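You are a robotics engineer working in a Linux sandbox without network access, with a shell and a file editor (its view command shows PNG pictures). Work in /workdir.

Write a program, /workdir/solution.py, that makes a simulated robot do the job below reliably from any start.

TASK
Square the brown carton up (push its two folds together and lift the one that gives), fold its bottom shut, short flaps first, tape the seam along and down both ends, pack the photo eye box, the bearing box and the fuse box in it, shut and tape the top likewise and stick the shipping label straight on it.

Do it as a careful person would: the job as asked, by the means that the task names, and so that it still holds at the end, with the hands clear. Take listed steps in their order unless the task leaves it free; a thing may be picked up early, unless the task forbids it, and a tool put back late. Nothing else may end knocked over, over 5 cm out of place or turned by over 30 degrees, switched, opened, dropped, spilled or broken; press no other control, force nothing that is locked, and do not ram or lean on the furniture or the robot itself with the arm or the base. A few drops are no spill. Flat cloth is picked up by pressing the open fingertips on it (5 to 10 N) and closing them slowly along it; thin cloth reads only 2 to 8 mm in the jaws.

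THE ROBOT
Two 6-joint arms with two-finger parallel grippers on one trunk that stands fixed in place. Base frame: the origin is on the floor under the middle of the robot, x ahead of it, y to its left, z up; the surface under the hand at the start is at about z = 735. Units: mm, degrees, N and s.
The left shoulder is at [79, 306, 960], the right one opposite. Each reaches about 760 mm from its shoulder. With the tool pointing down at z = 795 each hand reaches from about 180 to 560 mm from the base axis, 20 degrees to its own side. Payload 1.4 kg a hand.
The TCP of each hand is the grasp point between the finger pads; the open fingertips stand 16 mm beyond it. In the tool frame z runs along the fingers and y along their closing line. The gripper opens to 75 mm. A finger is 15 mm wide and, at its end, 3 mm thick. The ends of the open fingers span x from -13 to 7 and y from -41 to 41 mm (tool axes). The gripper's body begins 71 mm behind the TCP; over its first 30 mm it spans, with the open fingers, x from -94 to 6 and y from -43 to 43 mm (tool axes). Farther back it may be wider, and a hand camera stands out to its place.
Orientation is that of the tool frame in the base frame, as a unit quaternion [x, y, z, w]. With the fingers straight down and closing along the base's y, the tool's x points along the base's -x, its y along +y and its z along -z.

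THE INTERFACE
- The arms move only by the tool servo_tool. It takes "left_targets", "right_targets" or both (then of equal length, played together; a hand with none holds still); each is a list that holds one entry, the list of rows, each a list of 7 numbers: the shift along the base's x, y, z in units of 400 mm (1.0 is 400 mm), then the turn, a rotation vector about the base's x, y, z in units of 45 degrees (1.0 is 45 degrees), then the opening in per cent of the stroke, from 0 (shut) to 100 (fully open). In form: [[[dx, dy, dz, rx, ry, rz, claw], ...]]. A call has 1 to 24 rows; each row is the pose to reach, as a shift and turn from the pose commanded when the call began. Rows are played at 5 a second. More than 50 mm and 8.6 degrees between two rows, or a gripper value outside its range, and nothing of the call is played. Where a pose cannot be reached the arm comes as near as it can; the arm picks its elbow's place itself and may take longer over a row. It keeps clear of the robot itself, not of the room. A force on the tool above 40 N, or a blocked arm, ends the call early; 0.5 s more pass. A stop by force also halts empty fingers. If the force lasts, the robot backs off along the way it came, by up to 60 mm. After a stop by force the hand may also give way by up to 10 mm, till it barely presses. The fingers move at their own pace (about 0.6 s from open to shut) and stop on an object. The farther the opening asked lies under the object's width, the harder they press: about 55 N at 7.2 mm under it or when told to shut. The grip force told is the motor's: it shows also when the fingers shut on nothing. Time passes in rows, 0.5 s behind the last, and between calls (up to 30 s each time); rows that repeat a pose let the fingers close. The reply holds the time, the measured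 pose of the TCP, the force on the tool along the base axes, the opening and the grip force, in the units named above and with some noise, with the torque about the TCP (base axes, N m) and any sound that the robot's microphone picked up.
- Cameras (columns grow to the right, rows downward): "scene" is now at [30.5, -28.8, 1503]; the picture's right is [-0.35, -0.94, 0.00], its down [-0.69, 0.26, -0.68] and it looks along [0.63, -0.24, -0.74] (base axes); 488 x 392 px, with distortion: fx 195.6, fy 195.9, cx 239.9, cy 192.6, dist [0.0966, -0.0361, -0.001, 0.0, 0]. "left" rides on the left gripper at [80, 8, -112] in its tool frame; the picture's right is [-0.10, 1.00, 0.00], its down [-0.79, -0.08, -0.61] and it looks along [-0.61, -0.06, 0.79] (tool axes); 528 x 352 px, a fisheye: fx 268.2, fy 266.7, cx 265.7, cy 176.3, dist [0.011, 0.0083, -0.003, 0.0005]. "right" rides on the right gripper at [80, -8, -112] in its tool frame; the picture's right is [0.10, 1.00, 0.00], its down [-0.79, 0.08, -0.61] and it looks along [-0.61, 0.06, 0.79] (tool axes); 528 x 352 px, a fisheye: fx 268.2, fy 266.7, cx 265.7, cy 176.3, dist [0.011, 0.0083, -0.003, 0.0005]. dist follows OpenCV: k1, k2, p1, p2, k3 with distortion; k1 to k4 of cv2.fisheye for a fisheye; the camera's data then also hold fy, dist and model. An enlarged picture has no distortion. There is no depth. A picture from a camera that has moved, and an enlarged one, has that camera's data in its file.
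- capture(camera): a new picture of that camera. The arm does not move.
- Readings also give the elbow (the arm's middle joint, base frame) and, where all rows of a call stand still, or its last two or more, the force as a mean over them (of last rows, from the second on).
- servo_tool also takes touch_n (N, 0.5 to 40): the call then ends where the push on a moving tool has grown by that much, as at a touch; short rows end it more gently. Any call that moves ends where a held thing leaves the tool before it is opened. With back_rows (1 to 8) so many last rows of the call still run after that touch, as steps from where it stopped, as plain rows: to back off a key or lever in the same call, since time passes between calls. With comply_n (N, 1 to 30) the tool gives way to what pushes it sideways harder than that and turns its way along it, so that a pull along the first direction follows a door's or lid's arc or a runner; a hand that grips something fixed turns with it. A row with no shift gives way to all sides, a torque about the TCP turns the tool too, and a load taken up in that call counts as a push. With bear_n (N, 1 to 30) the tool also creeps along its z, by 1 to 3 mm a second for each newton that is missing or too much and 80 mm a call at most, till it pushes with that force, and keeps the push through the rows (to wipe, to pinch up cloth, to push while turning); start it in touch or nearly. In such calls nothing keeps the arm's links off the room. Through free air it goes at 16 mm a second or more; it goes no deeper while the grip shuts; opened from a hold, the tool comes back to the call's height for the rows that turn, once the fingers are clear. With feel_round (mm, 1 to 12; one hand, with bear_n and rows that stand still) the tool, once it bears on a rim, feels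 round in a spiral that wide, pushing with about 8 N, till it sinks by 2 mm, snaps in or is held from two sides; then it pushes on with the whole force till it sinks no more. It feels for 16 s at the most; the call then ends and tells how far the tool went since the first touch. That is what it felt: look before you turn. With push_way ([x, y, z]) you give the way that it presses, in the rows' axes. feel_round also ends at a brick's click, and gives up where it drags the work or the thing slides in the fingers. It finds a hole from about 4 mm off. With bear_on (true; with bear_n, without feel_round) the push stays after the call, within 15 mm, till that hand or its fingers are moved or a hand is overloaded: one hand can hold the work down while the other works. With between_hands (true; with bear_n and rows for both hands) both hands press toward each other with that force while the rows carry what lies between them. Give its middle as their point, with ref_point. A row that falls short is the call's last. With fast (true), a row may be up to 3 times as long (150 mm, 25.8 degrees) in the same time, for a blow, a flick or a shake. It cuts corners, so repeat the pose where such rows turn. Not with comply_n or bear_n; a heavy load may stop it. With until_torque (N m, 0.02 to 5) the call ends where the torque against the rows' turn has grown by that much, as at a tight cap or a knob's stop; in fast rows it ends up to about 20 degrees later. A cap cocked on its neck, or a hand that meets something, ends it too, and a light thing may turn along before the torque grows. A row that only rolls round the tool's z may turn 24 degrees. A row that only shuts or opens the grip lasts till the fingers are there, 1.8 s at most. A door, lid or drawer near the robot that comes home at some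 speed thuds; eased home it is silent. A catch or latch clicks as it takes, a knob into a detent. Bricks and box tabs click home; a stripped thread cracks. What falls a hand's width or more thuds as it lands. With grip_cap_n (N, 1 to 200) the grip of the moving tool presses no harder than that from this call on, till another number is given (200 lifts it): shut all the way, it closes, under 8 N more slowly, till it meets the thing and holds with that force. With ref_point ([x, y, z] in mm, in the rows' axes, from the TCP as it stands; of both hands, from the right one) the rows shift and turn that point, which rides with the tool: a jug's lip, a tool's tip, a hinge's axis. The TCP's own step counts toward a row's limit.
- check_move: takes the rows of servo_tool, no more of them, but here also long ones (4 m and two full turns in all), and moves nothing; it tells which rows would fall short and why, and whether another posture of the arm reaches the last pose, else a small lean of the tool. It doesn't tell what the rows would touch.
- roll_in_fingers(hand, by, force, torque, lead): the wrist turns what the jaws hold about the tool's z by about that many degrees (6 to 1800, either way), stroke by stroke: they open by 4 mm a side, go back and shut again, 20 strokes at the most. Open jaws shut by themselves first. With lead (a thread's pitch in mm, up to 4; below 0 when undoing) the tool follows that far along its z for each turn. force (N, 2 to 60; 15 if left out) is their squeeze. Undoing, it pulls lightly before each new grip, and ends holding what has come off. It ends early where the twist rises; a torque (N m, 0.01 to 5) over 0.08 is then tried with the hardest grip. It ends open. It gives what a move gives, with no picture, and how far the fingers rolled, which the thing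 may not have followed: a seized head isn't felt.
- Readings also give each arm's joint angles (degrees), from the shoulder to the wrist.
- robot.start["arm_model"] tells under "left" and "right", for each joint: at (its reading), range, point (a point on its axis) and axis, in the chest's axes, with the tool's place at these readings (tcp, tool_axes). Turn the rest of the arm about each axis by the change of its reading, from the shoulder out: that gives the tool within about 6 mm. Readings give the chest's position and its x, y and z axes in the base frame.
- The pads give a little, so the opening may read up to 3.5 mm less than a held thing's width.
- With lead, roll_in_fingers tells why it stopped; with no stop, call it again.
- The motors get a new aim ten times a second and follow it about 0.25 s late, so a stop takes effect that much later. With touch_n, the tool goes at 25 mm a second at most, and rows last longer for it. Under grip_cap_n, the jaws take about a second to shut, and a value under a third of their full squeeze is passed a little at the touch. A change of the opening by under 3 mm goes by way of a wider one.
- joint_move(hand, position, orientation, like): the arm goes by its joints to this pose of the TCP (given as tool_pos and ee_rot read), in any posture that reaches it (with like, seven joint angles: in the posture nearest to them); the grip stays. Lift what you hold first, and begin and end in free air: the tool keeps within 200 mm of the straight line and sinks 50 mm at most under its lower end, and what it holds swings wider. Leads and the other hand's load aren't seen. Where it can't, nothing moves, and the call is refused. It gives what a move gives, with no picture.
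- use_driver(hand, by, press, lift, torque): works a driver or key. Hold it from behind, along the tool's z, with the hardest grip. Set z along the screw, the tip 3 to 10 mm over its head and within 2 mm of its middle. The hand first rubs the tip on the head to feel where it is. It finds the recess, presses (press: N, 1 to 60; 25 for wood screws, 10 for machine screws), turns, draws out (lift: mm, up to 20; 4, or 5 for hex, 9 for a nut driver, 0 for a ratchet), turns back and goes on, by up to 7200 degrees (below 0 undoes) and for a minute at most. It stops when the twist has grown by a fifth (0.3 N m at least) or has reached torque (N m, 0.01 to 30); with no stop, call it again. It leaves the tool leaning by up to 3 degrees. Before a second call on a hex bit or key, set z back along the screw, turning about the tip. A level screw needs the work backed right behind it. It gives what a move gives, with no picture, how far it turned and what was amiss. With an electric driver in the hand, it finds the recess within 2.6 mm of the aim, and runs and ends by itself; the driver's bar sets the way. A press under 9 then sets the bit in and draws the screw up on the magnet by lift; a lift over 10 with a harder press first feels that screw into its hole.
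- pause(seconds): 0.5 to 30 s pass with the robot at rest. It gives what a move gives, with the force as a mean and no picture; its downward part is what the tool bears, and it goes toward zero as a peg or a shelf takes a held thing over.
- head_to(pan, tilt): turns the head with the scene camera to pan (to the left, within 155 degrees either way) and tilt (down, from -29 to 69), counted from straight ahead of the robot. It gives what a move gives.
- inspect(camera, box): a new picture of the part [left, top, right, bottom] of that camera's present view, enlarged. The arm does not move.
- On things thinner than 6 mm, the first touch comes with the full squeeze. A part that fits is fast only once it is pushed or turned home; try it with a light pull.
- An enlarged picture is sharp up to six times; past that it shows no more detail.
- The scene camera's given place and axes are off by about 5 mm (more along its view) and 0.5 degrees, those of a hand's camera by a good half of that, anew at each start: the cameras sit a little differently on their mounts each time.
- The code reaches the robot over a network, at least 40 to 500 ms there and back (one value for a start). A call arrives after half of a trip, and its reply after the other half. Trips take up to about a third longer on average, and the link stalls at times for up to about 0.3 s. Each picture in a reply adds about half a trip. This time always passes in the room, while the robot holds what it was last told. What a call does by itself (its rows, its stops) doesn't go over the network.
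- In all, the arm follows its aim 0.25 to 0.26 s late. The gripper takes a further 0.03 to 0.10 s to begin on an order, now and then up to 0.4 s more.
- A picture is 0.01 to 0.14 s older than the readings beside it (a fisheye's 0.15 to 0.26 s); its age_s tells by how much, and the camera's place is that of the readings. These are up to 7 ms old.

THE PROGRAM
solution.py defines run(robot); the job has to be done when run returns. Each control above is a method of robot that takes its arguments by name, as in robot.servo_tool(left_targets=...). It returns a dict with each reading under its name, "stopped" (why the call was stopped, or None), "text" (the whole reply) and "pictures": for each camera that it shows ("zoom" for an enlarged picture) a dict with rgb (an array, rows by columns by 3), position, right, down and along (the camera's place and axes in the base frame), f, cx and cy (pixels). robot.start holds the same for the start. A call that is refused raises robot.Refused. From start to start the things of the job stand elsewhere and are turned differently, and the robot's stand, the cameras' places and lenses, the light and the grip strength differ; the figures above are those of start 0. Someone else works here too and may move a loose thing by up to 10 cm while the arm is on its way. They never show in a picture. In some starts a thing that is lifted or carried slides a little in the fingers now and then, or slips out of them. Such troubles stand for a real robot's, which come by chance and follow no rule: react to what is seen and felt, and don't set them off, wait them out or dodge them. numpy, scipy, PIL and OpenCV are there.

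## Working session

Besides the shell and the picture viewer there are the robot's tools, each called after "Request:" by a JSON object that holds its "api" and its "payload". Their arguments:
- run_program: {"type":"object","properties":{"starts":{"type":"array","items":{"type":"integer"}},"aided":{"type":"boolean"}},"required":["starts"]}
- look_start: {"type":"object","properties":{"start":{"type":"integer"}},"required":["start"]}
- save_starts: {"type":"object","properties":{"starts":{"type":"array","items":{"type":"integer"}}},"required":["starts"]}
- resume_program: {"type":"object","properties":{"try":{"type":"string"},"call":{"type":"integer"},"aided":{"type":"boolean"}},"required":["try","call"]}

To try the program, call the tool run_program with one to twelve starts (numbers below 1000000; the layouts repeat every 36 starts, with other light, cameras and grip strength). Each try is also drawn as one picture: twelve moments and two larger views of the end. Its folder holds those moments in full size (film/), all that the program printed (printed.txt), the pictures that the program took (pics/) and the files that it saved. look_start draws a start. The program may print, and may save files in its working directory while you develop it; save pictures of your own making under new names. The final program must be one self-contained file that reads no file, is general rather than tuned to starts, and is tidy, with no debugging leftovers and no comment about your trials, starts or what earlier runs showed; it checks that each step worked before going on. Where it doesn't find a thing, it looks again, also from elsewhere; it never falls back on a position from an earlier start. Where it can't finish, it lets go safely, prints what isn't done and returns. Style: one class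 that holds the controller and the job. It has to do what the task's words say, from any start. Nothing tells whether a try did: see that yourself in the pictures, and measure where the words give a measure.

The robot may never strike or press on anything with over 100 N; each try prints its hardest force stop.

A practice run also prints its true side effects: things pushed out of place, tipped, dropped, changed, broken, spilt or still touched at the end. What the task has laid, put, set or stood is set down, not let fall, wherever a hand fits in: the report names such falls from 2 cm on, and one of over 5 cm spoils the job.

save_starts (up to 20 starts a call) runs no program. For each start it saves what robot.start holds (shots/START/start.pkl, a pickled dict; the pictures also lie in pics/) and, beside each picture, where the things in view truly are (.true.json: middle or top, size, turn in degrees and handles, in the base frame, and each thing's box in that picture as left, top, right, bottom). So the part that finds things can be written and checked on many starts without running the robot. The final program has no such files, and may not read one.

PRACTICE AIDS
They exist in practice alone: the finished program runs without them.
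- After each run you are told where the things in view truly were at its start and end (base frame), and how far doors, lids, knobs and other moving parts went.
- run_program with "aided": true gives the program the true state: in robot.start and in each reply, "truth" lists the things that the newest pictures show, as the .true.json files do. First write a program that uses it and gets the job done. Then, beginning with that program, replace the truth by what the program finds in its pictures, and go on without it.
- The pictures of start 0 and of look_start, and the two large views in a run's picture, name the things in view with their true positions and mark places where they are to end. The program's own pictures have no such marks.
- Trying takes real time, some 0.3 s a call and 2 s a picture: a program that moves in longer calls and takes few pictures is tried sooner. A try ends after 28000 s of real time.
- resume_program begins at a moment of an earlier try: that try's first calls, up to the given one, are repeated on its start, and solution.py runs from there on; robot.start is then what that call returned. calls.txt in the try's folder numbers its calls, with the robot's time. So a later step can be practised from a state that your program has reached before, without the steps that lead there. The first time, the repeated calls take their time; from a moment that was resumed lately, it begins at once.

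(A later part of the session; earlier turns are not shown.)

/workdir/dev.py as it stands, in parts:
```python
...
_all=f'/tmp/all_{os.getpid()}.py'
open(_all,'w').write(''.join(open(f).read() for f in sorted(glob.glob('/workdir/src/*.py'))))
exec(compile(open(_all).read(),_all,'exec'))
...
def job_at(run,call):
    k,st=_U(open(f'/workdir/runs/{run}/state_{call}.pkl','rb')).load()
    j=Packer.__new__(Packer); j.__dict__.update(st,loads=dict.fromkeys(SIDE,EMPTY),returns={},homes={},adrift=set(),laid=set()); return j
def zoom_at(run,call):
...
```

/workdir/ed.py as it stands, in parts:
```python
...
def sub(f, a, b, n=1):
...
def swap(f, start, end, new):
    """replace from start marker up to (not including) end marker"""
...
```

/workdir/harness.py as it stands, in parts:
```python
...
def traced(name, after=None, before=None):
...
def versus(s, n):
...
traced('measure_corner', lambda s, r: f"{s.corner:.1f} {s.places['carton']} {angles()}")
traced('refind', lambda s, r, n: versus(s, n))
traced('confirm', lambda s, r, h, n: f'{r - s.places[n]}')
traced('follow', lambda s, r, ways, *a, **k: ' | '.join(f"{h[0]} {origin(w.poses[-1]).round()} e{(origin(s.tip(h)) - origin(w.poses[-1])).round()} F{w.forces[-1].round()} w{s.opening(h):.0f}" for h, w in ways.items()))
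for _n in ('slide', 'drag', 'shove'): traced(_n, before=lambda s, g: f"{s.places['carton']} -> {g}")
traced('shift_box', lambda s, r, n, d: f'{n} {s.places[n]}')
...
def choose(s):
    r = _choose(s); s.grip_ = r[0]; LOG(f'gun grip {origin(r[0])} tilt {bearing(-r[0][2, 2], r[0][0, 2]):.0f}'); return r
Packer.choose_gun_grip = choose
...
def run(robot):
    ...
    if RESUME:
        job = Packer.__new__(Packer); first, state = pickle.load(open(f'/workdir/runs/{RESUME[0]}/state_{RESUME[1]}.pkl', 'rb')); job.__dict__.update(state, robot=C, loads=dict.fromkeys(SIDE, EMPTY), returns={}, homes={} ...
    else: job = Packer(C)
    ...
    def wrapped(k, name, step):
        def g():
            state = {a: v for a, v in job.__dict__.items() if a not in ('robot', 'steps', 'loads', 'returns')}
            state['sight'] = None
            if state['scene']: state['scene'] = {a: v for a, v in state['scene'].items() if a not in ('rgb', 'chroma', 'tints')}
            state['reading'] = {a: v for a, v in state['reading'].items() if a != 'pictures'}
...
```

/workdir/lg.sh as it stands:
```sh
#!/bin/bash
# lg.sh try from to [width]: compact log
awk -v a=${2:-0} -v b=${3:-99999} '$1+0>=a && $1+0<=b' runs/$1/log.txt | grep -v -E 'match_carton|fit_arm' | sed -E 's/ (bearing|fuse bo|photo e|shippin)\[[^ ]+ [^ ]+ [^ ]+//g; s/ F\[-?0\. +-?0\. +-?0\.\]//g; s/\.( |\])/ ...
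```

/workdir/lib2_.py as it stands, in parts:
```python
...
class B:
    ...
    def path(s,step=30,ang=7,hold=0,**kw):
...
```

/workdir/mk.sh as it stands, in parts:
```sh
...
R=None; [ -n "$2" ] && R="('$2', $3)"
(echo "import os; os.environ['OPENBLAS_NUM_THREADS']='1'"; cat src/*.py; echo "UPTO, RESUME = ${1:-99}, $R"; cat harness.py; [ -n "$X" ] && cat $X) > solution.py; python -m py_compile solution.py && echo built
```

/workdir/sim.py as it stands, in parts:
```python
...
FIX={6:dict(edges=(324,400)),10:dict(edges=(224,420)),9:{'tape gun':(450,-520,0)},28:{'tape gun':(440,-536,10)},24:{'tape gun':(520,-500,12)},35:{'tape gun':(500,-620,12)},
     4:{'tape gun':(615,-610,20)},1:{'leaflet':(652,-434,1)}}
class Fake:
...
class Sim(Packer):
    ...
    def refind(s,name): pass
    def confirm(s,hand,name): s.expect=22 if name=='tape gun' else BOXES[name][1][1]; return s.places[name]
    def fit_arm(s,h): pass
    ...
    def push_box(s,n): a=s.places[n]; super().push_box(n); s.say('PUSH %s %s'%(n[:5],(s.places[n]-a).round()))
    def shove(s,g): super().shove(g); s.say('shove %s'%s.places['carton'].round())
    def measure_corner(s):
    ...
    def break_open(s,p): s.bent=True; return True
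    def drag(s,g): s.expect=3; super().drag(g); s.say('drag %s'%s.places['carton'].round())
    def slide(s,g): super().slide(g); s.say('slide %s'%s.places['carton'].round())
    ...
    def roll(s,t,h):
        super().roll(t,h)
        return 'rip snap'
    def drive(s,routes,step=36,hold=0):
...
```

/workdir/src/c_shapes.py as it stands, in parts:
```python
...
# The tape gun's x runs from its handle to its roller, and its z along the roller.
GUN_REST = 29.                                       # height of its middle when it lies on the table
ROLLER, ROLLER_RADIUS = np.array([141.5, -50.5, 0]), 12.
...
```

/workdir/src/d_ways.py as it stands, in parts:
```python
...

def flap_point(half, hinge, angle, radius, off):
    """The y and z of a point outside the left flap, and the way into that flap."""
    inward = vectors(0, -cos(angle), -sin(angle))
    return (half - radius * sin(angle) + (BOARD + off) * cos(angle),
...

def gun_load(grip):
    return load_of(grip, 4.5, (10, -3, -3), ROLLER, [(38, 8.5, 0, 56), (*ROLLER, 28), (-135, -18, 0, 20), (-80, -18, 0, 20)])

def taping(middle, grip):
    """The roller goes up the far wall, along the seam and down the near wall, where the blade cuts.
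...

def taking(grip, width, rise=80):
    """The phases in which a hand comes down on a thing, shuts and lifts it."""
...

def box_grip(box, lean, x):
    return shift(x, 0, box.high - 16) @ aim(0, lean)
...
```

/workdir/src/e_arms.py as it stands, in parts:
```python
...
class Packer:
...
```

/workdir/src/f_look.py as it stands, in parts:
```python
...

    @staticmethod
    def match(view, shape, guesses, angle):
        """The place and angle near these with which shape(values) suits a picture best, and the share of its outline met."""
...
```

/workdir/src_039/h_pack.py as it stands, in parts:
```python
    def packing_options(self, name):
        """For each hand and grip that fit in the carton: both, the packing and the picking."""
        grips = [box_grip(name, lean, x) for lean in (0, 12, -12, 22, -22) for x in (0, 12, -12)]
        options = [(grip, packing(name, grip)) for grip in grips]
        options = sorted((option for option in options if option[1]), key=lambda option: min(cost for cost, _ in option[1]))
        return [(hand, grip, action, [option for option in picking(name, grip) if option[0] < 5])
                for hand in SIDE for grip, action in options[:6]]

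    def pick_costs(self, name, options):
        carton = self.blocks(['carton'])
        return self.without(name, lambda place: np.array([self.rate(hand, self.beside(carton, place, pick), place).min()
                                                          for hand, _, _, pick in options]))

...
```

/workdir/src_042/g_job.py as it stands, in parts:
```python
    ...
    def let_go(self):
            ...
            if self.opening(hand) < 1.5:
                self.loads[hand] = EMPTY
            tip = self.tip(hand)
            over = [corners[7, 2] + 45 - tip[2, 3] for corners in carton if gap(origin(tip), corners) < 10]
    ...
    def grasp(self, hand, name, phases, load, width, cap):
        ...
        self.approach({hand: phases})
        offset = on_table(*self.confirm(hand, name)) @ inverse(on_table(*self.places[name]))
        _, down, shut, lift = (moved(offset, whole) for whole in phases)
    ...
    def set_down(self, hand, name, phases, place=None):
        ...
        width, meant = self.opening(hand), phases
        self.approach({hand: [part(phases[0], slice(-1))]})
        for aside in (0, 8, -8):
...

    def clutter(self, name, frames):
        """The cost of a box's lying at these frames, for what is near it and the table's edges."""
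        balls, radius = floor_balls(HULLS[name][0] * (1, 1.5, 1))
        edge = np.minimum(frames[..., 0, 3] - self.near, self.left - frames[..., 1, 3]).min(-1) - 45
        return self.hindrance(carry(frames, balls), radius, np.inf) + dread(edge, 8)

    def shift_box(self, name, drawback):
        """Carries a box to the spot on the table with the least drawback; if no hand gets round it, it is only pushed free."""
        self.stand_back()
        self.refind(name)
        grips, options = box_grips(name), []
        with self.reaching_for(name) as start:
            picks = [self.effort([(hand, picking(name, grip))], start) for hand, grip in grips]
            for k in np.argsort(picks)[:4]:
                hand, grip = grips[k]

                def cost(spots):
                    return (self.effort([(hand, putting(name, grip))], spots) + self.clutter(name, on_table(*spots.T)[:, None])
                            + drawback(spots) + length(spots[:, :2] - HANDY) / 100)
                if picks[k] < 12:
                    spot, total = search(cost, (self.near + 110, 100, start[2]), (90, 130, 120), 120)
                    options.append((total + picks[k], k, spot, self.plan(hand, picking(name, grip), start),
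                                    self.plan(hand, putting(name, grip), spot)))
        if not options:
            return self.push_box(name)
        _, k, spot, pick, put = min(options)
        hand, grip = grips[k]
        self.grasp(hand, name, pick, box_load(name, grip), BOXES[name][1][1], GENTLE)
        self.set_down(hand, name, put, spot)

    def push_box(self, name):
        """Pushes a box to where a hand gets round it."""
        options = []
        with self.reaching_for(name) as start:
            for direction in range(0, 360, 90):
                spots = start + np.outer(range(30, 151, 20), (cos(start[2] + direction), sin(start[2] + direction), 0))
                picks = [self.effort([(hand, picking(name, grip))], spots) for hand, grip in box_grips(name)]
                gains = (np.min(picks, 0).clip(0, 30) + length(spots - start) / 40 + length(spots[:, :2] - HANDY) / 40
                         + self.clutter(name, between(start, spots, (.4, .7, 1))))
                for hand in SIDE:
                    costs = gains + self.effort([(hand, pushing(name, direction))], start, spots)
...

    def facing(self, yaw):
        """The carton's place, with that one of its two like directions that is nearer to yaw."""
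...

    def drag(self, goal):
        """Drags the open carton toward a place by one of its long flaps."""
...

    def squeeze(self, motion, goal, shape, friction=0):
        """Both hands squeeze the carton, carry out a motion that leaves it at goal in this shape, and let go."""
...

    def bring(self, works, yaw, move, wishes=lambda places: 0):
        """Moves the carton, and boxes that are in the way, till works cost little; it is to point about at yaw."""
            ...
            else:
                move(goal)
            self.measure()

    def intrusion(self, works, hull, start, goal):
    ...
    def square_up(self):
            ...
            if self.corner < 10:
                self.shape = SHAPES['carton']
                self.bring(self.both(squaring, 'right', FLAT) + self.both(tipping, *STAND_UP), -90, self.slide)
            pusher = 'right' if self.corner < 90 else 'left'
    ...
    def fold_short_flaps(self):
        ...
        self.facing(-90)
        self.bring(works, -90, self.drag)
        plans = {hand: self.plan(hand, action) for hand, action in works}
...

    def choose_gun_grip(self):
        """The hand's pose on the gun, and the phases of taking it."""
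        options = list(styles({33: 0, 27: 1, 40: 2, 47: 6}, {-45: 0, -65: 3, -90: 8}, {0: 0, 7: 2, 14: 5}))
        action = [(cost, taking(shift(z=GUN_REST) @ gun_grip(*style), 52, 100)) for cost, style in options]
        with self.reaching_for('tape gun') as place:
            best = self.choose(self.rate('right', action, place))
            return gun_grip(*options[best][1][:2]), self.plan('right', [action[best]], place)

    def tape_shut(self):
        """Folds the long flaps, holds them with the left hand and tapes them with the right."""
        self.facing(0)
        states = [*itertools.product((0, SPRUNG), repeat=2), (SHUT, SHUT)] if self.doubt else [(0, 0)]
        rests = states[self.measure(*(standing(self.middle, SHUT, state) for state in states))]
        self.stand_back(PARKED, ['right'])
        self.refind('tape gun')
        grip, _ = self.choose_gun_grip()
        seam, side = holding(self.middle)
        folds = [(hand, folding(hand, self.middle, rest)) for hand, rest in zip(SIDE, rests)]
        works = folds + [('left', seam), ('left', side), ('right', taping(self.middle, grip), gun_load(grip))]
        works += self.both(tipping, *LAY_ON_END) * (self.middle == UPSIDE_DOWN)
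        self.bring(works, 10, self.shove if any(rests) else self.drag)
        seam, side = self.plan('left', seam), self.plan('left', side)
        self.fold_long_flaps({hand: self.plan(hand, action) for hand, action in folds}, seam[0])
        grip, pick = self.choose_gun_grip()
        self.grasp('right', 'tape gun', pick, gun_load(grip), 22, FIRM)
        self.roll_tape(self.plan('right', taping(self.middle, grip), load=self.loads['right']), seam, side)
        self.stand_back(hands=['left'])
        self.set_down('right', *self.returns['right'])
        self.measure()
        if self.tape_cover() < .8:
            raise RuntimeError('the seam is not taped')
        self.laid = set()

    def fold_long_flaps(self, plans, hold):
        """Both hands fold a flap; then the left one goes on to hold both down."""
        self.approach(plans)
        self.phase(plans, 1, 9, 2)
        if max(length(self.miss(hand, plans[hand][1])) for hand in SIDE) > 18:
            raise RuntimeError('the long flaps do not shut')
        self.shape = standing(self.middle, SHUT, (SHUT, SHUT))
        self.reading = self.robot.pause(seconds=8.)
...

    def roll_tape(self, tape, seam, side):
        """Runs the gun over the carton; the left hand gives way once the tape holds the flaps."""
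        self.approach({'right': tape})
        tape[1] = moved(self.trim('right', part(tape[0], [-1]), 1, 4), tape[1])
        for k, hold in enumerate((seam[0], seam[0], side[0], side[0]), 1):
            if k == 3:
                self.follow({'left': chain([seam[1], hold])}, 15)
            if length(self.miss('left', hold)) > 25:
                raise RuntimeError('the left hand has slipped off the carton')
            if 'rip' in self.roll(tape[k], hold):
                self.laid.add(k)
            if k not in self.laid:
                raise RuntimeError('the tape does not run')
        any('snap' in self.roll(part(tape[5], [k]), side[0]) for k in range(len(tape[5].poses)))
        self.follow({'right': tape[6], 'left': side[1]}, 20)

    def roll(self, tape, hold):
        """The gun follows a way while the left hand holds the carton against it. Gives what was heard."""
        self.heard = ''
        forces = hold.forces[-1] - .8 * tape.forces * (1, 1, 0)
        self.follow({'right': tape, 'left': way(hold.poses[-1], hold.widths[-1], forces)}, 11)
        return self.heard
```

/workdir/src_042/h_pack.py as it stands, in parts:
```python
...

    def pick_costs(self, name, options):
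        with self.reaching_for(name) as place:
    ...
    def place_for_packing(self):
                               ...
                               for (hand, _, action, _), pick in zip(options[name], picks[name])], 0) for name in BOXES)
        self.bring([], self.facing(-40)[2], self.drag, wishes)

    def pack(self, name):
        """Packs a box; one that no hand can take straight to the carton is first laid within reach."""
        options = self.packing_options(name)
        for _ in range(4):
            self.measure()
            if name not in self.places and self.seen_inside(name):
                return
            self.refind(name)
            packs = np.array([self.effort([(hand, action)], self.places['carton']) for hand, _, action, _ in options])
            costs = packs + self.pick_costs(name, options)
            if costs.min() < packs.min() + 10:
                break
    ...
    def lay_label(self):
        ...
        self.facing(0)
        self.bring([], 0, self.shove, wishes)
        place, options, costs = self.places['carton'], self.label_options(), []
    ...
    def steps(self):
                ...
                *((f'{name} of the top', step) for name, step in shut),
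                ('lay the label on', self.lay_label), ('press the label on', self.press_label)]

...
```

```bash
cd /workdir && cat > /tmp/e2.py <<'EOF'
import sys; sys.path.insert(0,'/workdir')
from ed import *
swap('d',"def taping(middle, grip):","def taking(",'''def taping(middle, grip, low=LOW):
    """The roller goes up the far wall, along the seam and down the near wall, where the blade cuts.

    It presses on the walls and the top, and hardly at all round the edges. Each row holds the roller's x and z,
    the slope of the handle, and the forces along x and downward.
    """
    wall, top = CARTON_LENGTH / 2 + BOARD + ROLLER_RADIUS, BOARD + ROLLER_RADIUS + 2
    first, last = (-49, -46) if middle == UPRIGHT else (-58, -52)
    behind = [(wall + 24, 25, 70, 0, 0), (wall + 14, first, 76, 0, 0)]
    far_wall = [(wall, first, 76, -2, 0), *((wall - 3, z, 76, -6, 0) for z in (first, first, -28, -10, -10))]
    far_edge = [(wall, -10, 76, -1, 0), (wall, 5, 74, -1, 0), (119, 18, 72, -1, 0), (104, top + 1, 70, -1.5, 0), (88, top, 70, -1.5, 1)]
    first_part = [(88, top, 70, -1, 8), (88, top, 70, -1, 8), (60, top, 70, 0, 9)]
    second_part = [(20, top, 65, 0, 9), (-40, top, 55, 0, 9), (-80, top, 47, 0, 8), (-97, top, 45, 0, 7), (-97, top, 45, 0, 7),
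                   (-100, top, 45, 0, 1), (-120, 19, 43, 0, 0), (-133, 4, low + 2, 0, 0)]
    near_edge = [(-132, -26, low, 0, 1), *((-wall, -26, low, push, 1) for push in (2, 5.5, 5.5))]
    near_wall = [(-wall, z, low, 5.5, 1) for z in (-38, last)]
    cut = [*((-wall, last, handle, 2.5, 1) for handle in (50, 55, 60)), (-wall, last, 64, 3.5, 1), (-wall, last + 6, 70, 3.5, 1)]
    away = [(-140, last - 4, 52, 0, 0), (-150, -38, 51, 0, 0), (-150, 25, 51, 0, 0)]

    def phase(rows):
        x, z, handle, push, press = columns(*rows)
        poses = shift(x, 0, middle + HALF_HEIGHTS[0] + z) @ turn(Y, handle) @ turn(X, 90) @ shift(*-ROLLER) @ grip
        return way(poses, 0, vectors(push, 0, -press))
    return [(0, [*map(phase, (behind, far_wall, far_edge, first_part, second_part, near_edge, near_wall, cut, away))])]


def towing():
    """Pinches the end of the gun's handle and draws the gun over the table."""
    rise, width, shares = columns((45, 52, 0), (0, 52, 0), (0, 0, 0), *((0, 0, k / 10) for k in range(1, 11)), (0, 52, 1), (45, 52, 1))
    return [(cost, split(way(shift(z=GUN_REST + rise) @ gun_grip(*style), width, shares=shares), 2, 3, 13, 14))
            for cost, style in styles({20: 0, 33: 0, 47: 0}, {-95: 0, -125: 1}, {0: 0, 7: 2})]


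'''.replace('LOW','40'))
sub('d',"def gun_load(grip):","""GUN_GRIPS = list(styles({21: 0, 27: 2, 33: 5}, {-43: 0, -60: 4}, {0: 0, 7: 2}))


def gun_load(grip):""")
sub('d',"def box_grip(box, lean, x):","""def arming():
    return [(cost, taking(shift(z=GUN_REST) @ gun_grip(*style), 52, 100)) for cost, style in GUN_GRIPS]


def box_grip(box, lean, x):""")
sub('d',"""

def flap_point(""",'''

def shoving(quarters, middle):
    """The motion that only takes the standing carton along, by the walls that face the hands when it is turned so."""
    return turn(Z, 90 * quarters), (CARTON_WIDTH, CARTON_LENGTH)[quarters % 2] / 2 + BOARD, middle, middle, 0


def flap_point(''')
# ---- job
sub('g',"offset = on_table(*self.confirm(hand, name)) @ inverse(on_table(*self.places[name]))","offset = self.confirm(hand, name)")
swap('g',"        self.approach({hand: [part(phases[0], slice(-1))]})","        self.loads[hand] = EMPTY\n        del",'''        self.approach({hand: [part(phases[0], slice(-2))]})
        offset = self.trim(hand, part(phases[0], [-3]), X + Y, 3)
        for aside in (0, 8, -8):
            phases = [moved(shift(*aside * meant[0].poses[-1, :2, 0]) @ offset, whole) for whole in meant]
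            self.follow({hand: part(phases[0], slice(-3 if aside else -2, None))}, 10, 2)
            miss = origin(self.tip(hand)) - origin(meant[0].poses[-1])
            if miss[2] < 11:
                break
        if abs(self.opening(hand) - width) > 6:
            raise RuntimeError(f'the {name} slipped')
        if miss[2] > 42 or length(miss[:2]) > 30:
            raise RuntimeError(f'the {name} does not go down')
''')
swap('g',"    def clutter(self","    def facing(",'''    def clutter(self, name, frames):
        """The cost of a thing's lying at these frames, for what is near it and the table's edges."""
        balls, radius = floor_balls(bounds(self.shape_of(name)) * (1, 1.5 if name in BOXES else 1, 1))
        edge = np.minimum(frames[..., 0, 3] - self.near, self.left - frames[..., 1, 3]).min(-1) - 45
        return self.hindrance(carry(frames, balls), radius, np.inf) + dread(edge, 8)

    def shift_box(self, name, drawback):
        """Carries a box to the spot on the table with the least drawback; if no hand gets round it, it is only pushed free."""
        self.stand_back()
        for other in {name} | set(BOXES) & set(self.places):
            self.refind(other)
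        box, options = self.boxes[name], []
        grips = box_grips(box)
        with self.reaching_for(name) as start:
            picks = [self.effort([(hand, picking(box, grip))], start) for hand, grip in grips]
            for k in np.argsort(picks)[:4]:
                hand, grip = grips[k]

                def cost(spots):
                    return (self.effort([(hand, putting(box, grip))], spots) + self.clutter(name, on_table(*spots.T)[:, None])
                            + drawback(spots) + length(spots[:, :2] - HANDY) / 100)
                if picks[k] < 12:
                    spot, total = search(cost, (self.near + 110, 100, start[2]), (90, 130, 120), 120)
                    options.append((total + picks[k], k, spot, self.plan(hand, picking(box, grip), start),
                                    self.plan(hand, putting(box, grip), spot)))
        if not options:
            return self.push_box(name)
        _, k, spot, pick, put = options[self.choose([option[0] for option in options])]
        hand, grip = grips[k]
        self.grasp(hand, name, pick, box_load(box, grip), box.wide, GENTLE)
        self.set_down(hand, name, put, spot)

    def push_box(self, name):
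        """Pushes a box to where a hand gets round it."""
        box, options = self.boxes[name], []
        with self.reaching_for(name) as start:
            for direction in range(0, 360, 90):
                spots = start + np.outer(range(30, 151, 20), (cos(start[2] + direction), sin(start[2] + direction), 0))
                picks = [self.effort([(hand, picking(box, grip))], spots) for hand, grip in box_grips(box)]
                gains = (np.min(picks, 0).clip(0, 30) + length(spots - start) / 40 + length(spots[:, :2] - HANDY) / 40
                         + self.clutter(name, between(start, spots, (.4, .7, 1))))
                for hand in SIDE:
                    costs = gains + self.effort([(hand, pushing(box, direction))], start, spots)
                    options.append((costs.min(), hand, direction, spots[costs.argmin()]))
            _, hand, direction, spot = options[self.choose([option[0] for option in options])]
            phases = self.plan(hand, pushing(box, direction), start, spot)
        self.approach({hand: [urged(phases[0], 1)]}, 12)
        self.places[name] = spot

''')
swap('g',"    def drag(self, goal):","    def squeeze(",'''    def drag(self, hand, name, phases, width, goal):
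        """Pinches a part of a thing that is so wide, and takes the thing along to goal."""
        plans = {hand: phases}
        self.approach(plans)
        self.cap = GENTLE
        self.phase(plans, 1, hold=5)
        if self.opening(hand) < 1 or abs(self.opening(hand) - width) > 6:
            raise RuntimeError(f'the {name} is not in the fingers')
        self.follow({hand: urged(phases[2], 1.5)}, 12, 2)
        self.places[name] = goal
        self.phase(plans, 3, hold=3)
        self.cap = FIRM
        self.phase(plans, 4, 25, 0)

    def haul(self, goal, by_flap):
        """Takes the standing carton toward a place: between both hands, or by a long flap if that is allowed and easier."""
        start, action = self.places['carton'], dragging(self.middle)
        stops = np.vstack([goal, *(start + share * (goal - start) + block((0, -30), (0, -45, 45), [0]) for share in (.75, .5, .3))])
        motions = [shoving(int(-start[2] // 90) + k, self.middle) for k in (0, 1)]
        costs = [self.effort(self.both(tipping, *motion), start, stops) + dread(48 - abs(stops[:, 2] - start[2]), 4) for motion in motions]
        costs += [self.effort([(hand, action)], start, stops) + 4 for hand in SIDE if by_flap]
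        costs += self.crowding(bounds(self.shape), start, stops) + 16 * labour(goal - stops) / labour(goal - start)
        means, k = divmod(self.choose(costs.ravel()), len(stops))
        if means < len(motions):
            self.squeeze(motions[means], stops[k], self.shape, friction=1)
        else:
            hand = [*SIDE][means - len(motions)]
            self.drag(hand, 'carton', self.plan(hand, action, start, stops[k]), BOARD, stops[k])

    def tow_gun(self, drawback):
        """Draws the tape gun to the spot with the least drawback, and looks where it has got to."""
        action = towing()
        with self.reaching_for('tape gun') as start:
            def cost(spots):
                return (self.effort([('right', action)], start, spots) + drawback(spots)
                        + self.clutter('tape gun', between(start, spots, (.5, 1))))
            spot = search(cost, start, (60, 60, 14))[0]
            phases = self.plan('right', action, start, spot)
        self.approach({'right': [part(phases[0], [0])]})
        self.confirm('right', 'tape gun')
        self.gun_home = start if self.gun_home is None else self.gun_home
        self.drag('right', 'tape gun', phases, HANDLE, spot)
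        self.stand_back(PARKED, ['right'])
        self.refind('tape gun')

''')
sub('g','''    def bring(self, works, yaw, move, wishes=lambda places: 0):''','''    def bring(self, works, yaw, wishes=lambda places: 0, by_flap=True):''')
sub('g',"""            else:
                move(goal)
""","""            elif self.corner < 10:
                self.slide(goal)
            else:
                self.haul(goal, by_flap)
""")
sub('g',"self.shape = SHAPES['carton']","self.shape = lying_shape(FLAT)")
sub('g',"-90, self.slide)","-90)")
sub('g',"self.bring(works, -90, self.drag)","self.bring(works, -90)")
swap('g',"    def choose_gun_grip(self):","    def fold_long_flaps",'''    def choose_gun_grip(self):
        """The hand's pose on the gun, the phases of taking it, and their cost."""
        action = arming()
        with self.reaching_for('tape gun') as place:
            costs = self.rate('right', action, place)
        best = self.choose(costs)
        return gun_grip(*GUN_GRIPS[best][1][:2]), [moved(on_table(*place), whole) for whole in action[best][1]], costs.min()

    def fetch_gun(self):
        """Looks for the tape gun, and draws it nearer if the hand cannot take it well where it lies."""
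        self.stand_back(PARKED, ['right'])
        self.refind('tape gun')
        for content in (6, 12, 20):
            start = self.places['tape gun']
            if self.choose_gun_grip()[2] < content:
                return
            self.tow_gun(lambda spots: self.effort([('right', arming())], spots) * 2 + labour(spots - start) / 2)
        raise RuntimeError('the tape gun is out of reach')

    def return_gun(self):
        for _ in range(4):
            if self.gun_home is None:
                return
            self.stand_back(PARKED, ['right'])
            self.refind('tape gun')
            if labour(self.places['tape gun'] - self.gun_home) < .5:
                return
            self.tow_gun(lambda spots: 25 * labour(spots - self.gun_home))
        raise RuntimeError('the tape gun is not back in its place')

    def tape_shut(self):
        """Folds the long flaps, holds them with the left hand and tapes them with the right."""
        self.facing(0)
        states = [*itertools.product((0, SPRUNG), repeat=2), (SHUT, SHUT)] if self.doubt else [(0, 0)]
        rests = states[self.measure(*(standing(self.middle, SHUT, state) for state in states))]
        self.fetch_gun()
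        grip = self.choose_gun_grip()[0]
        seam, side = holding(self.middle)
        folds = [(hand, folding(hand, self.middle, rest)) for hand, rest in zip(SIDE, rests)]
        works = folds + [('left', seam), ('left', side), ('right', taping(self.middle, grip), gun_load(grip))]
        works += self.both(tipping, *LAY_ON_END) * (self.middle == UPSIDE_DOWN)
        self.bring(works, 10, by_flap=not any(rests))
        seam, side = self.plan('left', seam), self.plan('left', side)
        self.fold_long_flaps({hand: self.plan(hand, action) for hand, action in folds}, seam[0])
        grip, pick, _ = self.choose_gun_grip()
        self.grasp('right', 'tape gun', pick, gun_load(grip), HANDLE, FIRM)
        self.roll_tape(self.plan('right', taping(self.middle, grip), load=self.loads['right']), seam, side)
        self.stand_back(hands=['left'])
        self.set_down('right', *self.returns['right'])
        self.measure()
        if self.tape_cover() < .8:
            raise RuntimeError('the seam is not taped')

''')
swap('g',"    def roll_tape(self","    def roll(self",'''    def roll_tape(self, tape, seam, side):
        """Runs the gun over the carton; the left hand gives way once the tape holds the flaps."""
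        _, far_wall, far_edge, first_part, second_part, near_edge, near_wall, cut, away = tape
        self.approach({'right': tape})
        for harder in (1, 1.3, 1.6):
            offset = self.trim('right', part(tape[0], [-1]), 1, 4)
            if self.roll(moved(offset, far_wall._replace(forces=harder * far_wall.forces)), seam[0])[-1:] == ['rip']:
                break
            self.roll(part(far_wall, [-1])._replace(forces=0 * Z[None]), seam[0])
        else:
            raise RuntimeError('the tape does not stick')
        heard = self.roll(far_edge, seam[0])
        if length(self.miss('right', far_edge)) > 10:
            first_part = moved(self.trim('right', part(far_edge, [-1]), 1, 8), first_part)
        heard += self.roll(first_part, seam[0])
        if 'rip' not in heard or 'snap' in heard or length(self.miss('right', first_part)) > 28:
            self.roll(part(tape[0], [0]), seam[0])
            raise RuntimeError('the tape does not run')
        self.follow({'left': chain([seam[1], side[0]])}, 15)
        heard = self.roll(second_part, side[0]) + self.roll(near_edge, side[0])
        whole = 'rip' in heard and 'snap' not in heard
        heard += self.roll(near_wall, side[0])
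        for k in range(len(cut.poses)):
            if heard[-1:] != ['snap']:
                heard += self.roll(part(cut, [k]), side[0])
        self.follow({'right': away, 'left': side[1]}, 20)
        if not whole:
            raise RuntimeError('the tape broke off')

''')
swap('g',"    def roll(self, tape, hold):",None,'''    def roll(self, tape, hold):
        """The gun follows a way while the left hand holds the carton against it. Gives the sounds of the tape."""
        if length(self.miss('left', hold)) > 32:
            raise RuntimeError('the left hand has slipped off the carton')
        self.heard = ''
        forces = hold.forces[-1] - .8 * tape.forces * (1, 1, 0)
        self.follow({'right': tape, 'left': way(hold.poses[-1], hold.widths[-1], forces)}, 11)
        return re.findall('rip|snap', self.heard)

''')
sub('c',"GUN_REST = 29.                                       # height of its middle when it lies on the table",
"GUN_REST, HANDLE = 29., 22.                          # height of its middle when it lies on the table; width of its handle")
# ---- packing
swap('h',"    @staticmethod\n    def packing_options","    def pick_costs",'''    def packing_options(self, name):
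        """For each hand and grip that fit in the carton: both, the packing and the picking."""
        box, options = self.boxes[name], []
        for lean in (0, 6, -6, 12, -12, 18, -18, 24):
            grips = [box_grip(box, lean, x) for x in (0, 8, -8, 16, -16) if abs(x) < box.long / 4]
            fits = [(min(cost for cost, _ in action), k, action) for k, action in enumerate(packing(box, grip) for grip in grips) if action]
            if fits:
                _, k, action = min(fits)
                options += [(hand, grips[k], action, picking(box, grips[k])) for hand in SIDE]
        return options

''')
sub('h',"self.facing(-40)[2], self.drag, wishes)","self.facing(-40)[2], wishes)")
sub('h',"""        options = self.packing_options(name)
        for _ in range(4):
            self.measure()
            if name not in self.places and self.seen_inside(name):
                return
            self.refind(name)
""","""        for _ in range(4):
            self.measure()
            if name in self.homes and self.seen_inside(name):
                return
            for other in {name} | set(BOXES) & set(self.places):
                self.refind(other)
            options = self.packing_options(name)
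""")
sub('h',"""        self.grasp(hand, name, pick, box_load(name, grip), BOXES[name][1][1], GENTLE)
        self.set_down(hand, name, self.plan(hand, action))""","""        self.grasp(hand, name, pick, box_load(self.boxes[name], grip), self.boxes[name].wide, GENTLE)
        self.set_down(hand, name, self.plan(hand, action, load=self.loads[hand]))""")
sub('h',"self.bring([], 0, self.shove, wishes)","self.bring([], 0, wishes, by_flap=False)")
sub('h',"                ('lay the label on',","                ('put the tape gun back', self.return_gun), ('lay the label on',")
# ---- dev
sub('harness.py',"for _n in ('slide', 'drag', 'shove'): traced(_n, before=lambda s, g: f\"{s.places['carton']} -> {g}\")",
"""for _n in ('slide', 'haul'): traced(_n, before=lambda s, g, *a: f"{s.places['carton']} -> {g}")
traced('drag', before=lambda s, h, n, p, w, g: f"{h} {n} {s.places[n]} -> {g}")
traced('squeeze', before=lambda s, m, g, *a, **k: f"half {m[1]:.0f} {s.places['carton']} -> {g}")""")
sub('harness.py',"traced('confirm', lambda s, r, h, n: f'{r - s.places[n]}')","traced('confirm', lambda s, r, h, n: f'{2 * six_of(inverse(on_table(*s.places[n])) @ r @ on_table(*s.places[n]))[[0, 1, 5]]}')")
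sub('harness.py',"traced('refind', lambda s, r, n: versus(s, n))","traced('refind', lambda s, r, n: versus(s, n) + ' ON SIDE' * (s.boxes.get(n) != BOXES.get(n)))")
sub('harness.py',"tilt {bearing(-r[0][2, 2], r[0][0, 2]):.0f}')","tilt {bearing(-r[0][2, 2], r[0][0, 2]):.0f} cost {r[2]:.1f}')")
sub('harness.py',"job.__dict__.update(state, robot=C, loads=dict.fromkeys(SIDE, EMPTY), returns={}, homes={}, adrift=set(), laid=set()); first += first >= 2 and RESUME[0] < '042'",
"job.__dict__.update({'gun_home': None, **state}, robot=C, loads=dict.fromkeys(SIDE, EMPTY), returns={}, adrift=set()); job.boxes = {n: Box(*state.get('boxes', BOXES)[n]) for n in BOXES}; first += first >= 15 and RESUME[0] < '043'")
sub('harness.py',"            state['sight'] = None\n","            state['sight'] = None; state['boxes'] = {n: tuple(b) for n, b in job.boxes.items()}\n")
sub('dev.py',"j.__dict__.update(st,loads=dict.fromkeys(SIDE,EMPTY),returns={},homes={},adrift=set(),laid=set()); return j","j.__dict__.update({'gun_home':None,**st},loads=dict.fromkeys(SIDE,EMPTY),returns={},homes={},adrift=set()); j.boxes={n:Box(*st.get('boxes',BOXES)[n]) for n in BOXES}; return j")
sub('sim.py',"4:{'tape gun':(615,-610,20)}","4:{'tape gun':(625,-616,25)}")
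sub('sim.py',"s.expect=22 if name=='tape gun' else BOXES[name][1][1]; return s.places[name]","s.expect=22 if name=='tape gun' else BOXES[name].wide; return np.eye(4)")
sub('sim.py',"    def shove(s,g): super().shove(g); s.say('shove %s'%s.places['carton'].round())","    def squeeze(s,m,g,sh,friction=0):\n        super().squeeze(m,g,sh,friction)\n        if friction: s.say('shove%d %s'%(m[1],s.places['carton'].round()))")
sub('sim.py',"    def drag(s,g): s.expect=3; super().drag(g); s.say('drag %s'%s.places['carton'].round())","    def drag(s,h,n,p,w,g): s.expect=w; super().drag(h,n,p,w,g); s.say('%s %s'%('drag' if n=='carton' else 'TOW!',s.places[n].round()))")
sub('sim.py',"return 'rip snap'","return ['rip']")
EOF
python /tmp/e2.py; cat > /tmp/t1.py <<'EOF'
from sim import *
for n in (28,19):
  s=Sim(n,0); s.survey(); [s.places.pop(b) for b in BOXES]
  for middle in (UPRIGHT,UPSIDE_DOWN):
    s.shape=standing(middle,SHUT)
    seam,side=holding(middle)
    for tilt in (15,21,27):
      o=[]
      for low in (43,40,37,34):
        grip=gun_grip(tilt,-43)
        T=[('right',taping(middle,grip,low),gun_load(grip))]
        works=[(h,folding(h,middle)) for h in SIDE]+[('left',seam),('left',side)]+T+s.both(tipping,*LAY_ON_END)*(middle==UPSIDE_DOWN)
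        def cost(p): return s.effort(works,p)+s.crowding(bounds(s.shape),p[0],p)*0+dread(carry(on_table(*p.T),bounds(s.shape))[...,0].min(-1)-s.near+50,8)
        g,c=search(cost,(450,-50,10),(60,70,14),50,5)
        o.append(f'{low}: {c:.1f} tape {s.effort(T,g):.1f} {g.round()}')
      print(n,middle,tilt,*o,sep=' | ',flush=True)
EOF
cp /tmp/t1.py t1.py; time python t1.py
```

```text
28 | 54.4 | 15 | 43: 8.2 tape 5.9 [393. -21.  19.] | 40: 12.2 tape 8.6 [425. -55.  14.] | 37: 17.8 tape 13.3 [434. -80.  11.] | 34: 27.4 tape 23.9 [415. -39.  17.]
28 | 54.4 | 21 | 43: 6.3 tape 3.4 [393. -31.  20.] | 40: 9.7 tape 6.5 [398. -36.  19.] | 37: 18.0 tape 14.5 [411. -40.  18.] | 34: 52.6 tape 49.3 [397. -38.  20.]
28 | 54.4 | 27 | 43: 6.0 tape 2.8 [396. -37.  20.] | 40: 12.2 tape 8.2 [409. -50.  18.] | 37: 27.0 tape 23.5 [371.  -1.  27.] | 34: 48.7 tape 42.2 [ 449. -110.    9.]
28 | 126.0 | 15 | 43: 4.0 tape 2.0 [376. -32.  18.] | 40: 5.3 tape 2.6 [386. -50.  15.] | 37: 7.1 tape 4.7 [372. -37.  18.] | 34: 12.2 tape 9.3 [388. -50.  15.]
28 | 126.0 | 21 | 43: 3.5 tape 1.7 [376. -32.  17.] | 40: 6.4 tape 3.8 [367. -23.  19.] | 37: 9.8 tape 6.6 [394. -57.  14.] | 34: 16.5 tape 12.6 [410. -79.  10.]
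28 | 126.0 | 27 | 43: 4.7 tape 3.0 [377. -32.  16.] | 40: 8.5 tape 5.5 [416. -67.   9.] | 37: 18.3 tape 15.5 [402. -46.  13.] | 34: 40.1 tape 37.9 [391. -34.  16.]
19 | 54.4 | 15 | 43: 10.9 tape 4.6 [ 456. -117.    4.] | 40: 16.0 tape 9.4 [ 455. -123.    4.] | 37: 19.6 tape 14.4 [442. -95.   8.] | 34: 33.4 tape 27.5 [ 453. -101.    8.]
19 | 54.4 | 21 | 43: 8.9 tape 3.3 [ 440. -102.    8.] | 40: 15.5 tape 8.0 [ 466. -135.    3.] | 37: 21.8 tape 15.0 [ 456. -121.    6.] | 34: 51.3 tape 45.5 [ 443. -100.    9.]
19 | 54.4 | 27 | 43: 8.9 tape 3.2 [437. -98.  10.] | 40: 19.6 tape 13.5 [ 435. -106.    9.] | 37: 26.8 tape 19.5 [ 460. -125.    6.] | 34: 81.6 tape 74.9 [422. -65.  16.]
19 | 126.0 | 15 | 43: 6.4 tape 1.6 [ 427. -121.    3.] | 40: 7.0 tape 2.5 [ 423. -111.    5.] | 37: 11.1 tape 5.9 [419. -91.   8.] | 34: 15.8 tape 9.0 [414. -88.   9.]
19 | 126.0 | 21 | 43: 5.6 tape 1.8 [428. -99.   5.] | 40: 7.3 tape 3.1 [423. -99.   6.] | 37: 11.5 tape 6.6 [421. -99.   7.] | 34: 18.4 tape 13.6 [ 435. -118.    4.]
19 | 126.0 | 27 | 43: 5.4 tape 2.2 [434. -94.   3.] | 40: 8.9 tape 5.3 [425. -82.   6.] | 37: 17.2 tape 12.8 [ 442. -115.    2.] | 34: 34.9 tape 30.2 [ 445. -117.    3.]
real	1m36.075s
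user	1m26.979s
sys	0m8.658s
```

```bash
cd /workdir && ./lg.sh 042_start3 412 430 200; grep -n "^ *42[0-6] " runs/042_start3/calls.txt | cut -c1-150
```

```text
 413 1066 63 r [499 -703 750] e[5 -7 19] F[0 0 -2] w22
 414 1067 63 r [499 -703 750] e[1 -2 6] w52
 415 1069 63 r [499 -703 850] e[-1 1 -4] w52
 416 1073 63 ==== 14 fold the long flaps and tape the seam of the top
 417 1073 64 measure: 3 [374 -152 6.6] Bw=93 bbf=90 brown c[363, -85, 787]y6t90 btf=53 fbf=90 ftf=53 lbf=90 ltf=92 lw=87 rtf=90 rw=87
 419 1078 64 refind: tape gun [538 -680.8 5.8] true ([571.0, -133.0, 971.0], 21.0, 95)
 419 1078 64 gun grip [-34.7 -18 -14.3] tilt 40
 419 1078 65 shove [374 -152 6.6] -> [406.1 16.8 11.6]
 422 1090 66 l [363 -56 789] e[-1 1 0] w48 | r [385 -248 789] e[2 -4 4] w48
 423 1093 66 l [365 -73 789] e[-1 1 1] F[1 -7 0] w48 | r [383 -231 789] e[2 -1 6] F[-1 7 0] w48
 424 1096 66 STOP servo_tool stopped in row 12 (right hand): the force on the tool passed its limit at 40 N (the readin [35, 28, 0, 151, -58, 67, -46] [-1, 49, 0, 114, 6, 30, 69]
 426 1098 66 let_go RuntimeError: stopped in row 12 (right hand): the force on the tool passed its limit at 40 N
 427 1100 66 l [380 41 845] e[-1 1 -2] w60
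 428 1103 66 r [413 -123 938] e[-1 1 -1] w60
420:420 1085.2 s servo_tool
421:421 1088.1 s servo_tool
422:422 1089.8 s servo_tool
423:423 1092.9 s servo_tool
424:424 1095.8 s servo_tool
425:425 1096.7 s joint_move
426:426 1097.5 s joint_move
```

```bash
cd /workdir && cat > t2.py <<'EOF'
from dev import *
j=job_at('042_start3',416)
print(j.places, j.near)
for sw in (60,-60):
  for ro in (69,-69):
    q=np.array([-1,49,114,6,sw,ro.__float__()])
    fr=arm_frames('right',q+j.errors['right'][:6]); fr=[shift(*j.errors['right'][6:9])@f for f in fr]
    print(sw,ro,[origin(f).round() for f in fr[2:]])
    m,r=j.arm_balls(fr,np.array(48.),np.vstack([FINGER_BALLS,HAND_BALLS]))
    print('   low',(m[:,2]-r-735).round())
EOF
python t2.py; ls runs/042_start3/film; grep -n "" runs/042_start3/printed.txt | head
```

```text
{'label': array([639.5, -25.1,  -1.8]), 'leaflet': array([ 860., -406.,   12.]), 'carton': array([ 433.7, -135. ,    3. ]), 'tape gun': array([ 526.7, -676.4,   10.1])} 288.0
60 69 [array([ 260., -301., 1142.]), array([ 389., -303.,  925.]), array([ 410., -304.,  854.]), array([ 410., -304.,  854.]), array([ 415., -124.,  801.])]
   low [ 75.  48.  80.  54.  96.  57.  61.  22. 116.  81.  60.  25.  68.  46.  63.  83. 164. 150.  79. 148. 260. 352. 295.]
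60 -69 [array([ 260., -301., 1142.]), array([ 389., -303.,  925.]), array([ 410., -304.,  854.]), array([ 410., -304.,  854.]), array([ 431., -164.,  731.])]
   low [ -2.  -6.  18.  14.  33.  27.  79.  73.  38.  33. 108. 103. 113. 110.  63.  83. -33.  24.  79. 148. 260. 352. 295.]
-60 69 [array([ 260., -301., 1142.]), array([ 389., -303.,  925.]), array([ 410., -304.,  854.]), array([ 410., -304.,  854.]), array([ 430., -439.,  726.])]
   low [ -9.  -9.  12.  12.  28.  27.  73.  72.  33.  33. 103. 102. 109. 109.  62.  83. -33.  24.  79. 148. 260. 352. 295.]
-60 -69 [array([ 260., -301., 1142.]), array([ 389., -303.,  925.]), array([ 410., -304.,  854.]), array([ 410., -304.,  854.]), array([ 406., -481.,  792.])]
   low [ 38.  68.  46.  75.  49.  93.  18.  61.  74. 113.  23.  62.  46.  70.  62.  83. 154. 143.  79. 148. 260. 352. 295.]
00_0s.png
01_34s.png
02_77s.png
03_120s.png
04_173s.png
05_265s.png
06_411s.png
07_571s.png
08_744s.png
09_875s.png
10_1026s.png
11_1123s.png
1:Stopped: stopped in row 12 (right hand): the force on the tool passed its limit at 40 N (the readings are from after the stop); the commanded pose is now the measured one. Not done: fold the long flaps and tape the seam of the top; lay the label on; press the label on
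```

```bash
cd /workdir && cat > /tmp/e3.py <<'EOF'
import sys; sys.path.insert(0,'/workdir')
from ed import *
sub('d',"def taping(middle, grip, low=40):","def taping(middle, grip, low):")
sub('d',"    the slope of the handle, and the forces along x and downward.\n","    the slope of the handle, and the forces along x and downward. The slope low keeps the blade off the near wall.\n")
sub('d',"(-133, 4, low + 2, 0, 0)]","(-133, 4, 43, 0, 0)]")
sub('d',"near_edge = [(-132, -26, low, 0, 1), *((-wall, -26, low, push, 1) for push in (2, 5.5, 5.5))]","near_edge = [(-131, -20, low, 0, 1.5), *((-wall, -20, low, push, 1.5) for push in (2, 5.5, 5.5))]")
sub('d',"for z in (-38, last)]","for z in (-33, last)]")
sub('g',"""('right', taping(self.middle, grip), gun_load(grip))]""","""('right', taping(self.middle, grip, low), gun_load(grip))]""")
sub('g',"self.plan('right', taping(self.middle, grip), load","self.plan('right', taping(self.middle, grip, low), load")
sub('g',"        grip = self.choose_gun_grip()[0]\n","        grip, low = self.choose_gun_grip()[0], 40 if self.doubt else 42\n")
sub('g',"""        whole = 'rip' in heard and 'snap' not in heard
        heard += self.roll(near_wall, side[0])
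""","""        whole = 'rip' in heard and 'snap' not in heard
        heard += self.roll(near_wall, side[0])
        whole = whole and (self.doubt or 'snap' not in heard)
""")
EOF
python /tmp/e3.py; (python sim.py "[4,3,34,11]" 1 > /tmp/s1.txt 2>&1 &) ; python sim.py "[28,27,6,19]" 1 > /tmp/s2.txt 2>&1; sleep 20; cat /tmp/s1.txt /tmp/s2.txt | cut -c1-220
```

```text
 4 find the things         0.0s
 4 locate the hands        0.1s views 8 8
 4 make room               0.4s BOX photo [465. 191.  43.]
 4 square the carton up   19.5s BOX beari [712. 211. -12.] BOX photo [427. 255. -83.] l0 r0 slide [490. -58. -91.] l2 r4
 4 stand it bottom up      1.8s l0 r0 tip [490. -58. -91.]
 4 fold the short flaps o  1.1s l0 r0
 4 fold the long flaps an  7.1s r3 TOW! [ 491. -580.   24.] r1 drag [460. -96.   0.] l2 l1 l1 r1 r7
 4 lay it on end           2.3s l0 r0 tip [490. -97.   0.]
 4 set it upright          0.8s l0 r0 tip [490. -97.   0.]
 4 bring it within reach   8.1s l1 r0 shove78 [463.  68.   0.]
 4 pack the photo eye box  0.3s l3 l3
 4 pack the bearing box    1.4s BOX beari [460. 224. -57.] l0 l3
4 FAIL pack the fuse box the left hand has no way there PUSH fuse  [ 25. -17.   0.] BOX fuse  [666.  96.  56.] PUSH fuse  [ 25. -17.   0.] BOX fuse  [691.  79.  56.] l160!
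 3 find the things         0.0s
 3 locate the hands        0.0s views 8 8
 3 make room               0.7s BOX photo [385. 162.  51.] BOX beari [485. 226.  39.]
 3 square the carton up   10.4s l1 r0 slide [ 415. -159.  -95.] l4 r6
 3 stand it bottom up      1.7s l0 r1 tip [ 415. -159.  -95.]
 3 fold the short flaps o  1.2s l0 r0
 3 fold the long flaps an  8.0s r1 drag [393. -46.  13.] l1 l1 l0 r1 r4
 3 lay it on end           3.1s l0 r0 tip [393. -46.  13.]
 3 set it upright          1.1s l2 r0 tip [393. -46.  13.]
 3 bring it within reach   7.1s
 3 pack the photo eye box  0.3s l0 l5
 3 pack the bearing box    0.3s l1 l3
3 FAIL pack the fuse box the right hand has no way there PUSH fuse  [  1. -30.   0.] BOX fuse  [548. -15.  91.] PUSH fuse  [  1. -30.   0.] BOX fuse  [548. -45.  91.] r89!
34 find the things         0.0s
34 locate the hands        0.1s views 8 8
34 make room               0.3s BOX photo [563. 222. -42.]
34 square the carton up   19.4s BOX fuse  [671. 232.  -7.] BOX beari [602. 113.  36.] l1 r0 slide [483. -56. -90.] l10 r4
34 stand it bottom up      1.5s l0 r0 tip [483. -56. -90.]
34 fold the short flaps o  1.0s l0 r0
34 fold the long flaps an 10.1s l0 r2 shove113 [479. -71. -64.] l4 drag [ 467. -106.   -2.] l3 l1 l1 r1 r7
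34 lay it on end           2.3s l0 r0 tip [ 495. -106.    0.]
34 set it upright          0.8s l0 r0 tip [ 495. -106.    0.]
34 bring it within reach   8.8s l0 r1 shove78 [ 495. -238.   13.]
34 pack the photo eye box  2.1s BOX photo [468.   8. -33.] r0 r3
34 pack the bearing box    2.1s BOX beari [ 469.   56. -114.] r0 r3
34 pack the fuse box       1.5s BOX fuse  [469.  78.  44.] r0 r1
34 fold the short flaps o  2.0s r0 drag [ 479. -183.  -94.] l0 r0
34 fold the long flaps an  3.2s r0 drag [ 469. -177.   -3.] l6 l3 l1 r1 r5
34 put the tape gun back   0.0s
34 lay the label on        2.1s r4 l5
34 press the label on      0.0s r0
34 done worst 10 square the carton up rows 1729
11 find the things         0.0s
11 locate the hands        0.0s views 8 8
11 make room               0.5s BOX beari [316. 212.  89.]
11 square the carton up   30.7s BOX fuse  [608. 198. -54.] BOX photo [ 283.  117. -277.] l0 r0 slide [362. -97. -98.] l2 r2
11 stand it bottom up      2.2s l0 r0 tip [362. -97. -98.]
11 fold the short flaps o  1.3s l0 r0
11 fold the long flaps an  8.9s r1 drag [ 434. -113.    2.] l2 l1 l0 r1 r3
11 lay it on end           3.3s l0 r0 tip [ 412. -143.    2.]
11 set it upright          1.1s l0 r0 tip [ 412. -143.    2.]
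11 bring it within reach  17.5s l1 r0 shove78 [345. -69.   2.]
11 pack the photo eye box  0.4s r3 r2
11 pack the bearing box    0.3s l0 l3
11 pack the fuse box       0.4s l1 l1
11 fold the short flaps o  2.7s r0 drag [ 350.  -69. -103.] l0 r0
11 fold the long flaps an  4.4s r0 drag [ 449. -119.    7.] l4 l2 l0 r1 r4
11 put the tape gun back   0.0s
11 lay the label on        2.5s l0 r0
11 press the label on      0.1s r0
11 done worst 4 fold the long flaps an rows 1483
28 find the things         0.0s
28 locate the hands        0.1s views 8 8
28 make room               0.0s
28 square the carton up   12.6s l0 r0 slide [358. -78. -95.] l3 r2
28 stand it bottom up      1.9s l0 r0 tip [358. -78. -95.]
28 fold the short flaps o  1.2s l0 r0
28 fold the long flaps an  7.5s r1 drag [385. -69.  13.] l2 l1 l0 r1 r3
28 lay it on end           2.5s l0 r0 tip [385. -69.  13.]
28 set it upright          0.8s l0 r0 tip [385. -69.  13.]
28 bring it within reach   6.8s
28 FAIL pack the photo eye box the left hand has no way there l103!
27 find the things         0.0s
27 locate the hands        0.0s views 8 8
27 make room               0.7s BOX photo [386. 170.  -0.] BOX beari [ 270.  180. -222.]
27 square the carton up   23.4s BOX fuse  [516. 174. -91.] l1 r0 slide [ 371. -225. -103.] l0 r0 slide [ 333. -189.  -91.] l13 r11
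27 stand it bottom up      2.0s l0 r1 tip [ 344. -184. -104.]
27 fold the short flaps o  1.2s l0 r1
27 fold the long flaps an  6.7s r1 drag [ 455. -204.   -9.] l7 l4 l2 r1 r3
27 lay it on end           2.3s l1 r0 tip [ 426. -195.   -6.]
27 set it upright          1.0s l1 r0 tip [ 321. -195.   -3.]
27 bring it within reach  15.1s l0 r0 shove78 [ 301. -157.    0.]
27 pack the photo eye box  0.3s l0 l5
27 pack the bearing box    0.3s r0 r3
27 pack the fuse box       0.4s l0 l2
27 fold the short flaps o  2.3s r0 drag [ 342. -188. -101.] l0 r0
27 fold the long flaps an  5.3s r0 drag [ 437. -235.   17.] r0 drag [ 461. -174.   -2.] l5 l3 l1 r1 r7
27 put the tape gun back   0.0s
27 lay the label on        2.2s r0 l6
27 press the label on      0.0s r0
27 done worst 13 square the carton up rows 1558
 6 find the things         0.0s
 6 locate the hands        0.1s views 8 8
 6 make room               0.0s
 6 square the carton up   18.8s BOX photo [382. 342.   4.] BOX fuse  [629. 328. 337.] l0 r0 slide [ 488.  -92. -102.] l4 r2
 6 stand it bottom up      1.7s l1 r0 tip [ 488.  -92. -102.]
 6 fold the short flaps o  1.0s l1 r0
 6 fold the long flaps an  7.2s r1 drag [429. -90.   5.] l2 l1 l0 r1 r3
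 6 lay it on end           2.3s l0 r0 tip [429. -90.   5.]
 6 set it upright          0.7s l1 r0 tip [429. -90.   5.]
 6 bring it within reach  10.8s l1 r0 shove78 [429.  21.   4.]
 6 pack the photo eye box  0.4s l0 l3
 6 pack the bearing box    0.3s l1 l3
 6 pack the fuse box       0.4s l1 l1
 6 fold the short flaps o  2.1s r1 drag [ 429.   21. -108.] l0 r0
 6 fold the long flaps an  4.0s r0 drag [427. -81.  13.] l2 l2 l0 r1 r4
 6 put the tape gun back   0.0s
 6 lay the label on        4.5s l0 r0 shove78 [441. -81. -10.] l0 r0
 6 press the label on      0.0s r0
6 done worst 4 square the carton up rows 1461
19 find the things         0.0s
19 locate the hands        0.1s views 8 8
19 make room               0.0s
19 square the carton up   49.5s PUSH fuse  [-2. 90.  0.] BOX fuse  [508. 137.  91.] BOX fuse  [402. 283.  73.] l1 r1 slide [ 468. -208.  -27.] BOX photo [692. 207.  10.] l0 r1 slide [ 437. -136.  -67.] l0 r0 slide [417. 
19 stand it bottom up      2.2s l0 r0 tip [417. -94. -90.]
19 fold the short flaps o  1.7s l0 r0
19 fold the long flaps an  9.3s r1 drag [423. -97.   6.] l2 l1 l0 r1 r2
19 lay it on end           3.6s l0 r0 tip [423. -97.   6.]
19 set it upright          1.3s l0 r0 tip [423. -97.   6.]
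19 bring it within reach  11.8s l0 r1 shove78 [443. -92.  30.]
19 pack the photo eye box  1.0s BOX photo [394.  97. -22.] r0 r3
19 pack the bearing box    0.3s l0 l3
19 pack the fuse box       0.4s l0 l2
19 fold the short flaps o  2.3s r0 drag [ 436. -104. -112.] l0 r0
19 fold the long flaps an  4.6s r0 drag [432. -89.  10.] l3 l2 l0 r1 r4
19 put the tape gun back   0.0s
19 lay the label on        2.6s l0 r0
19 press the label on      0.0s r0
19 done worst 9 square the carton up rows 1558
```

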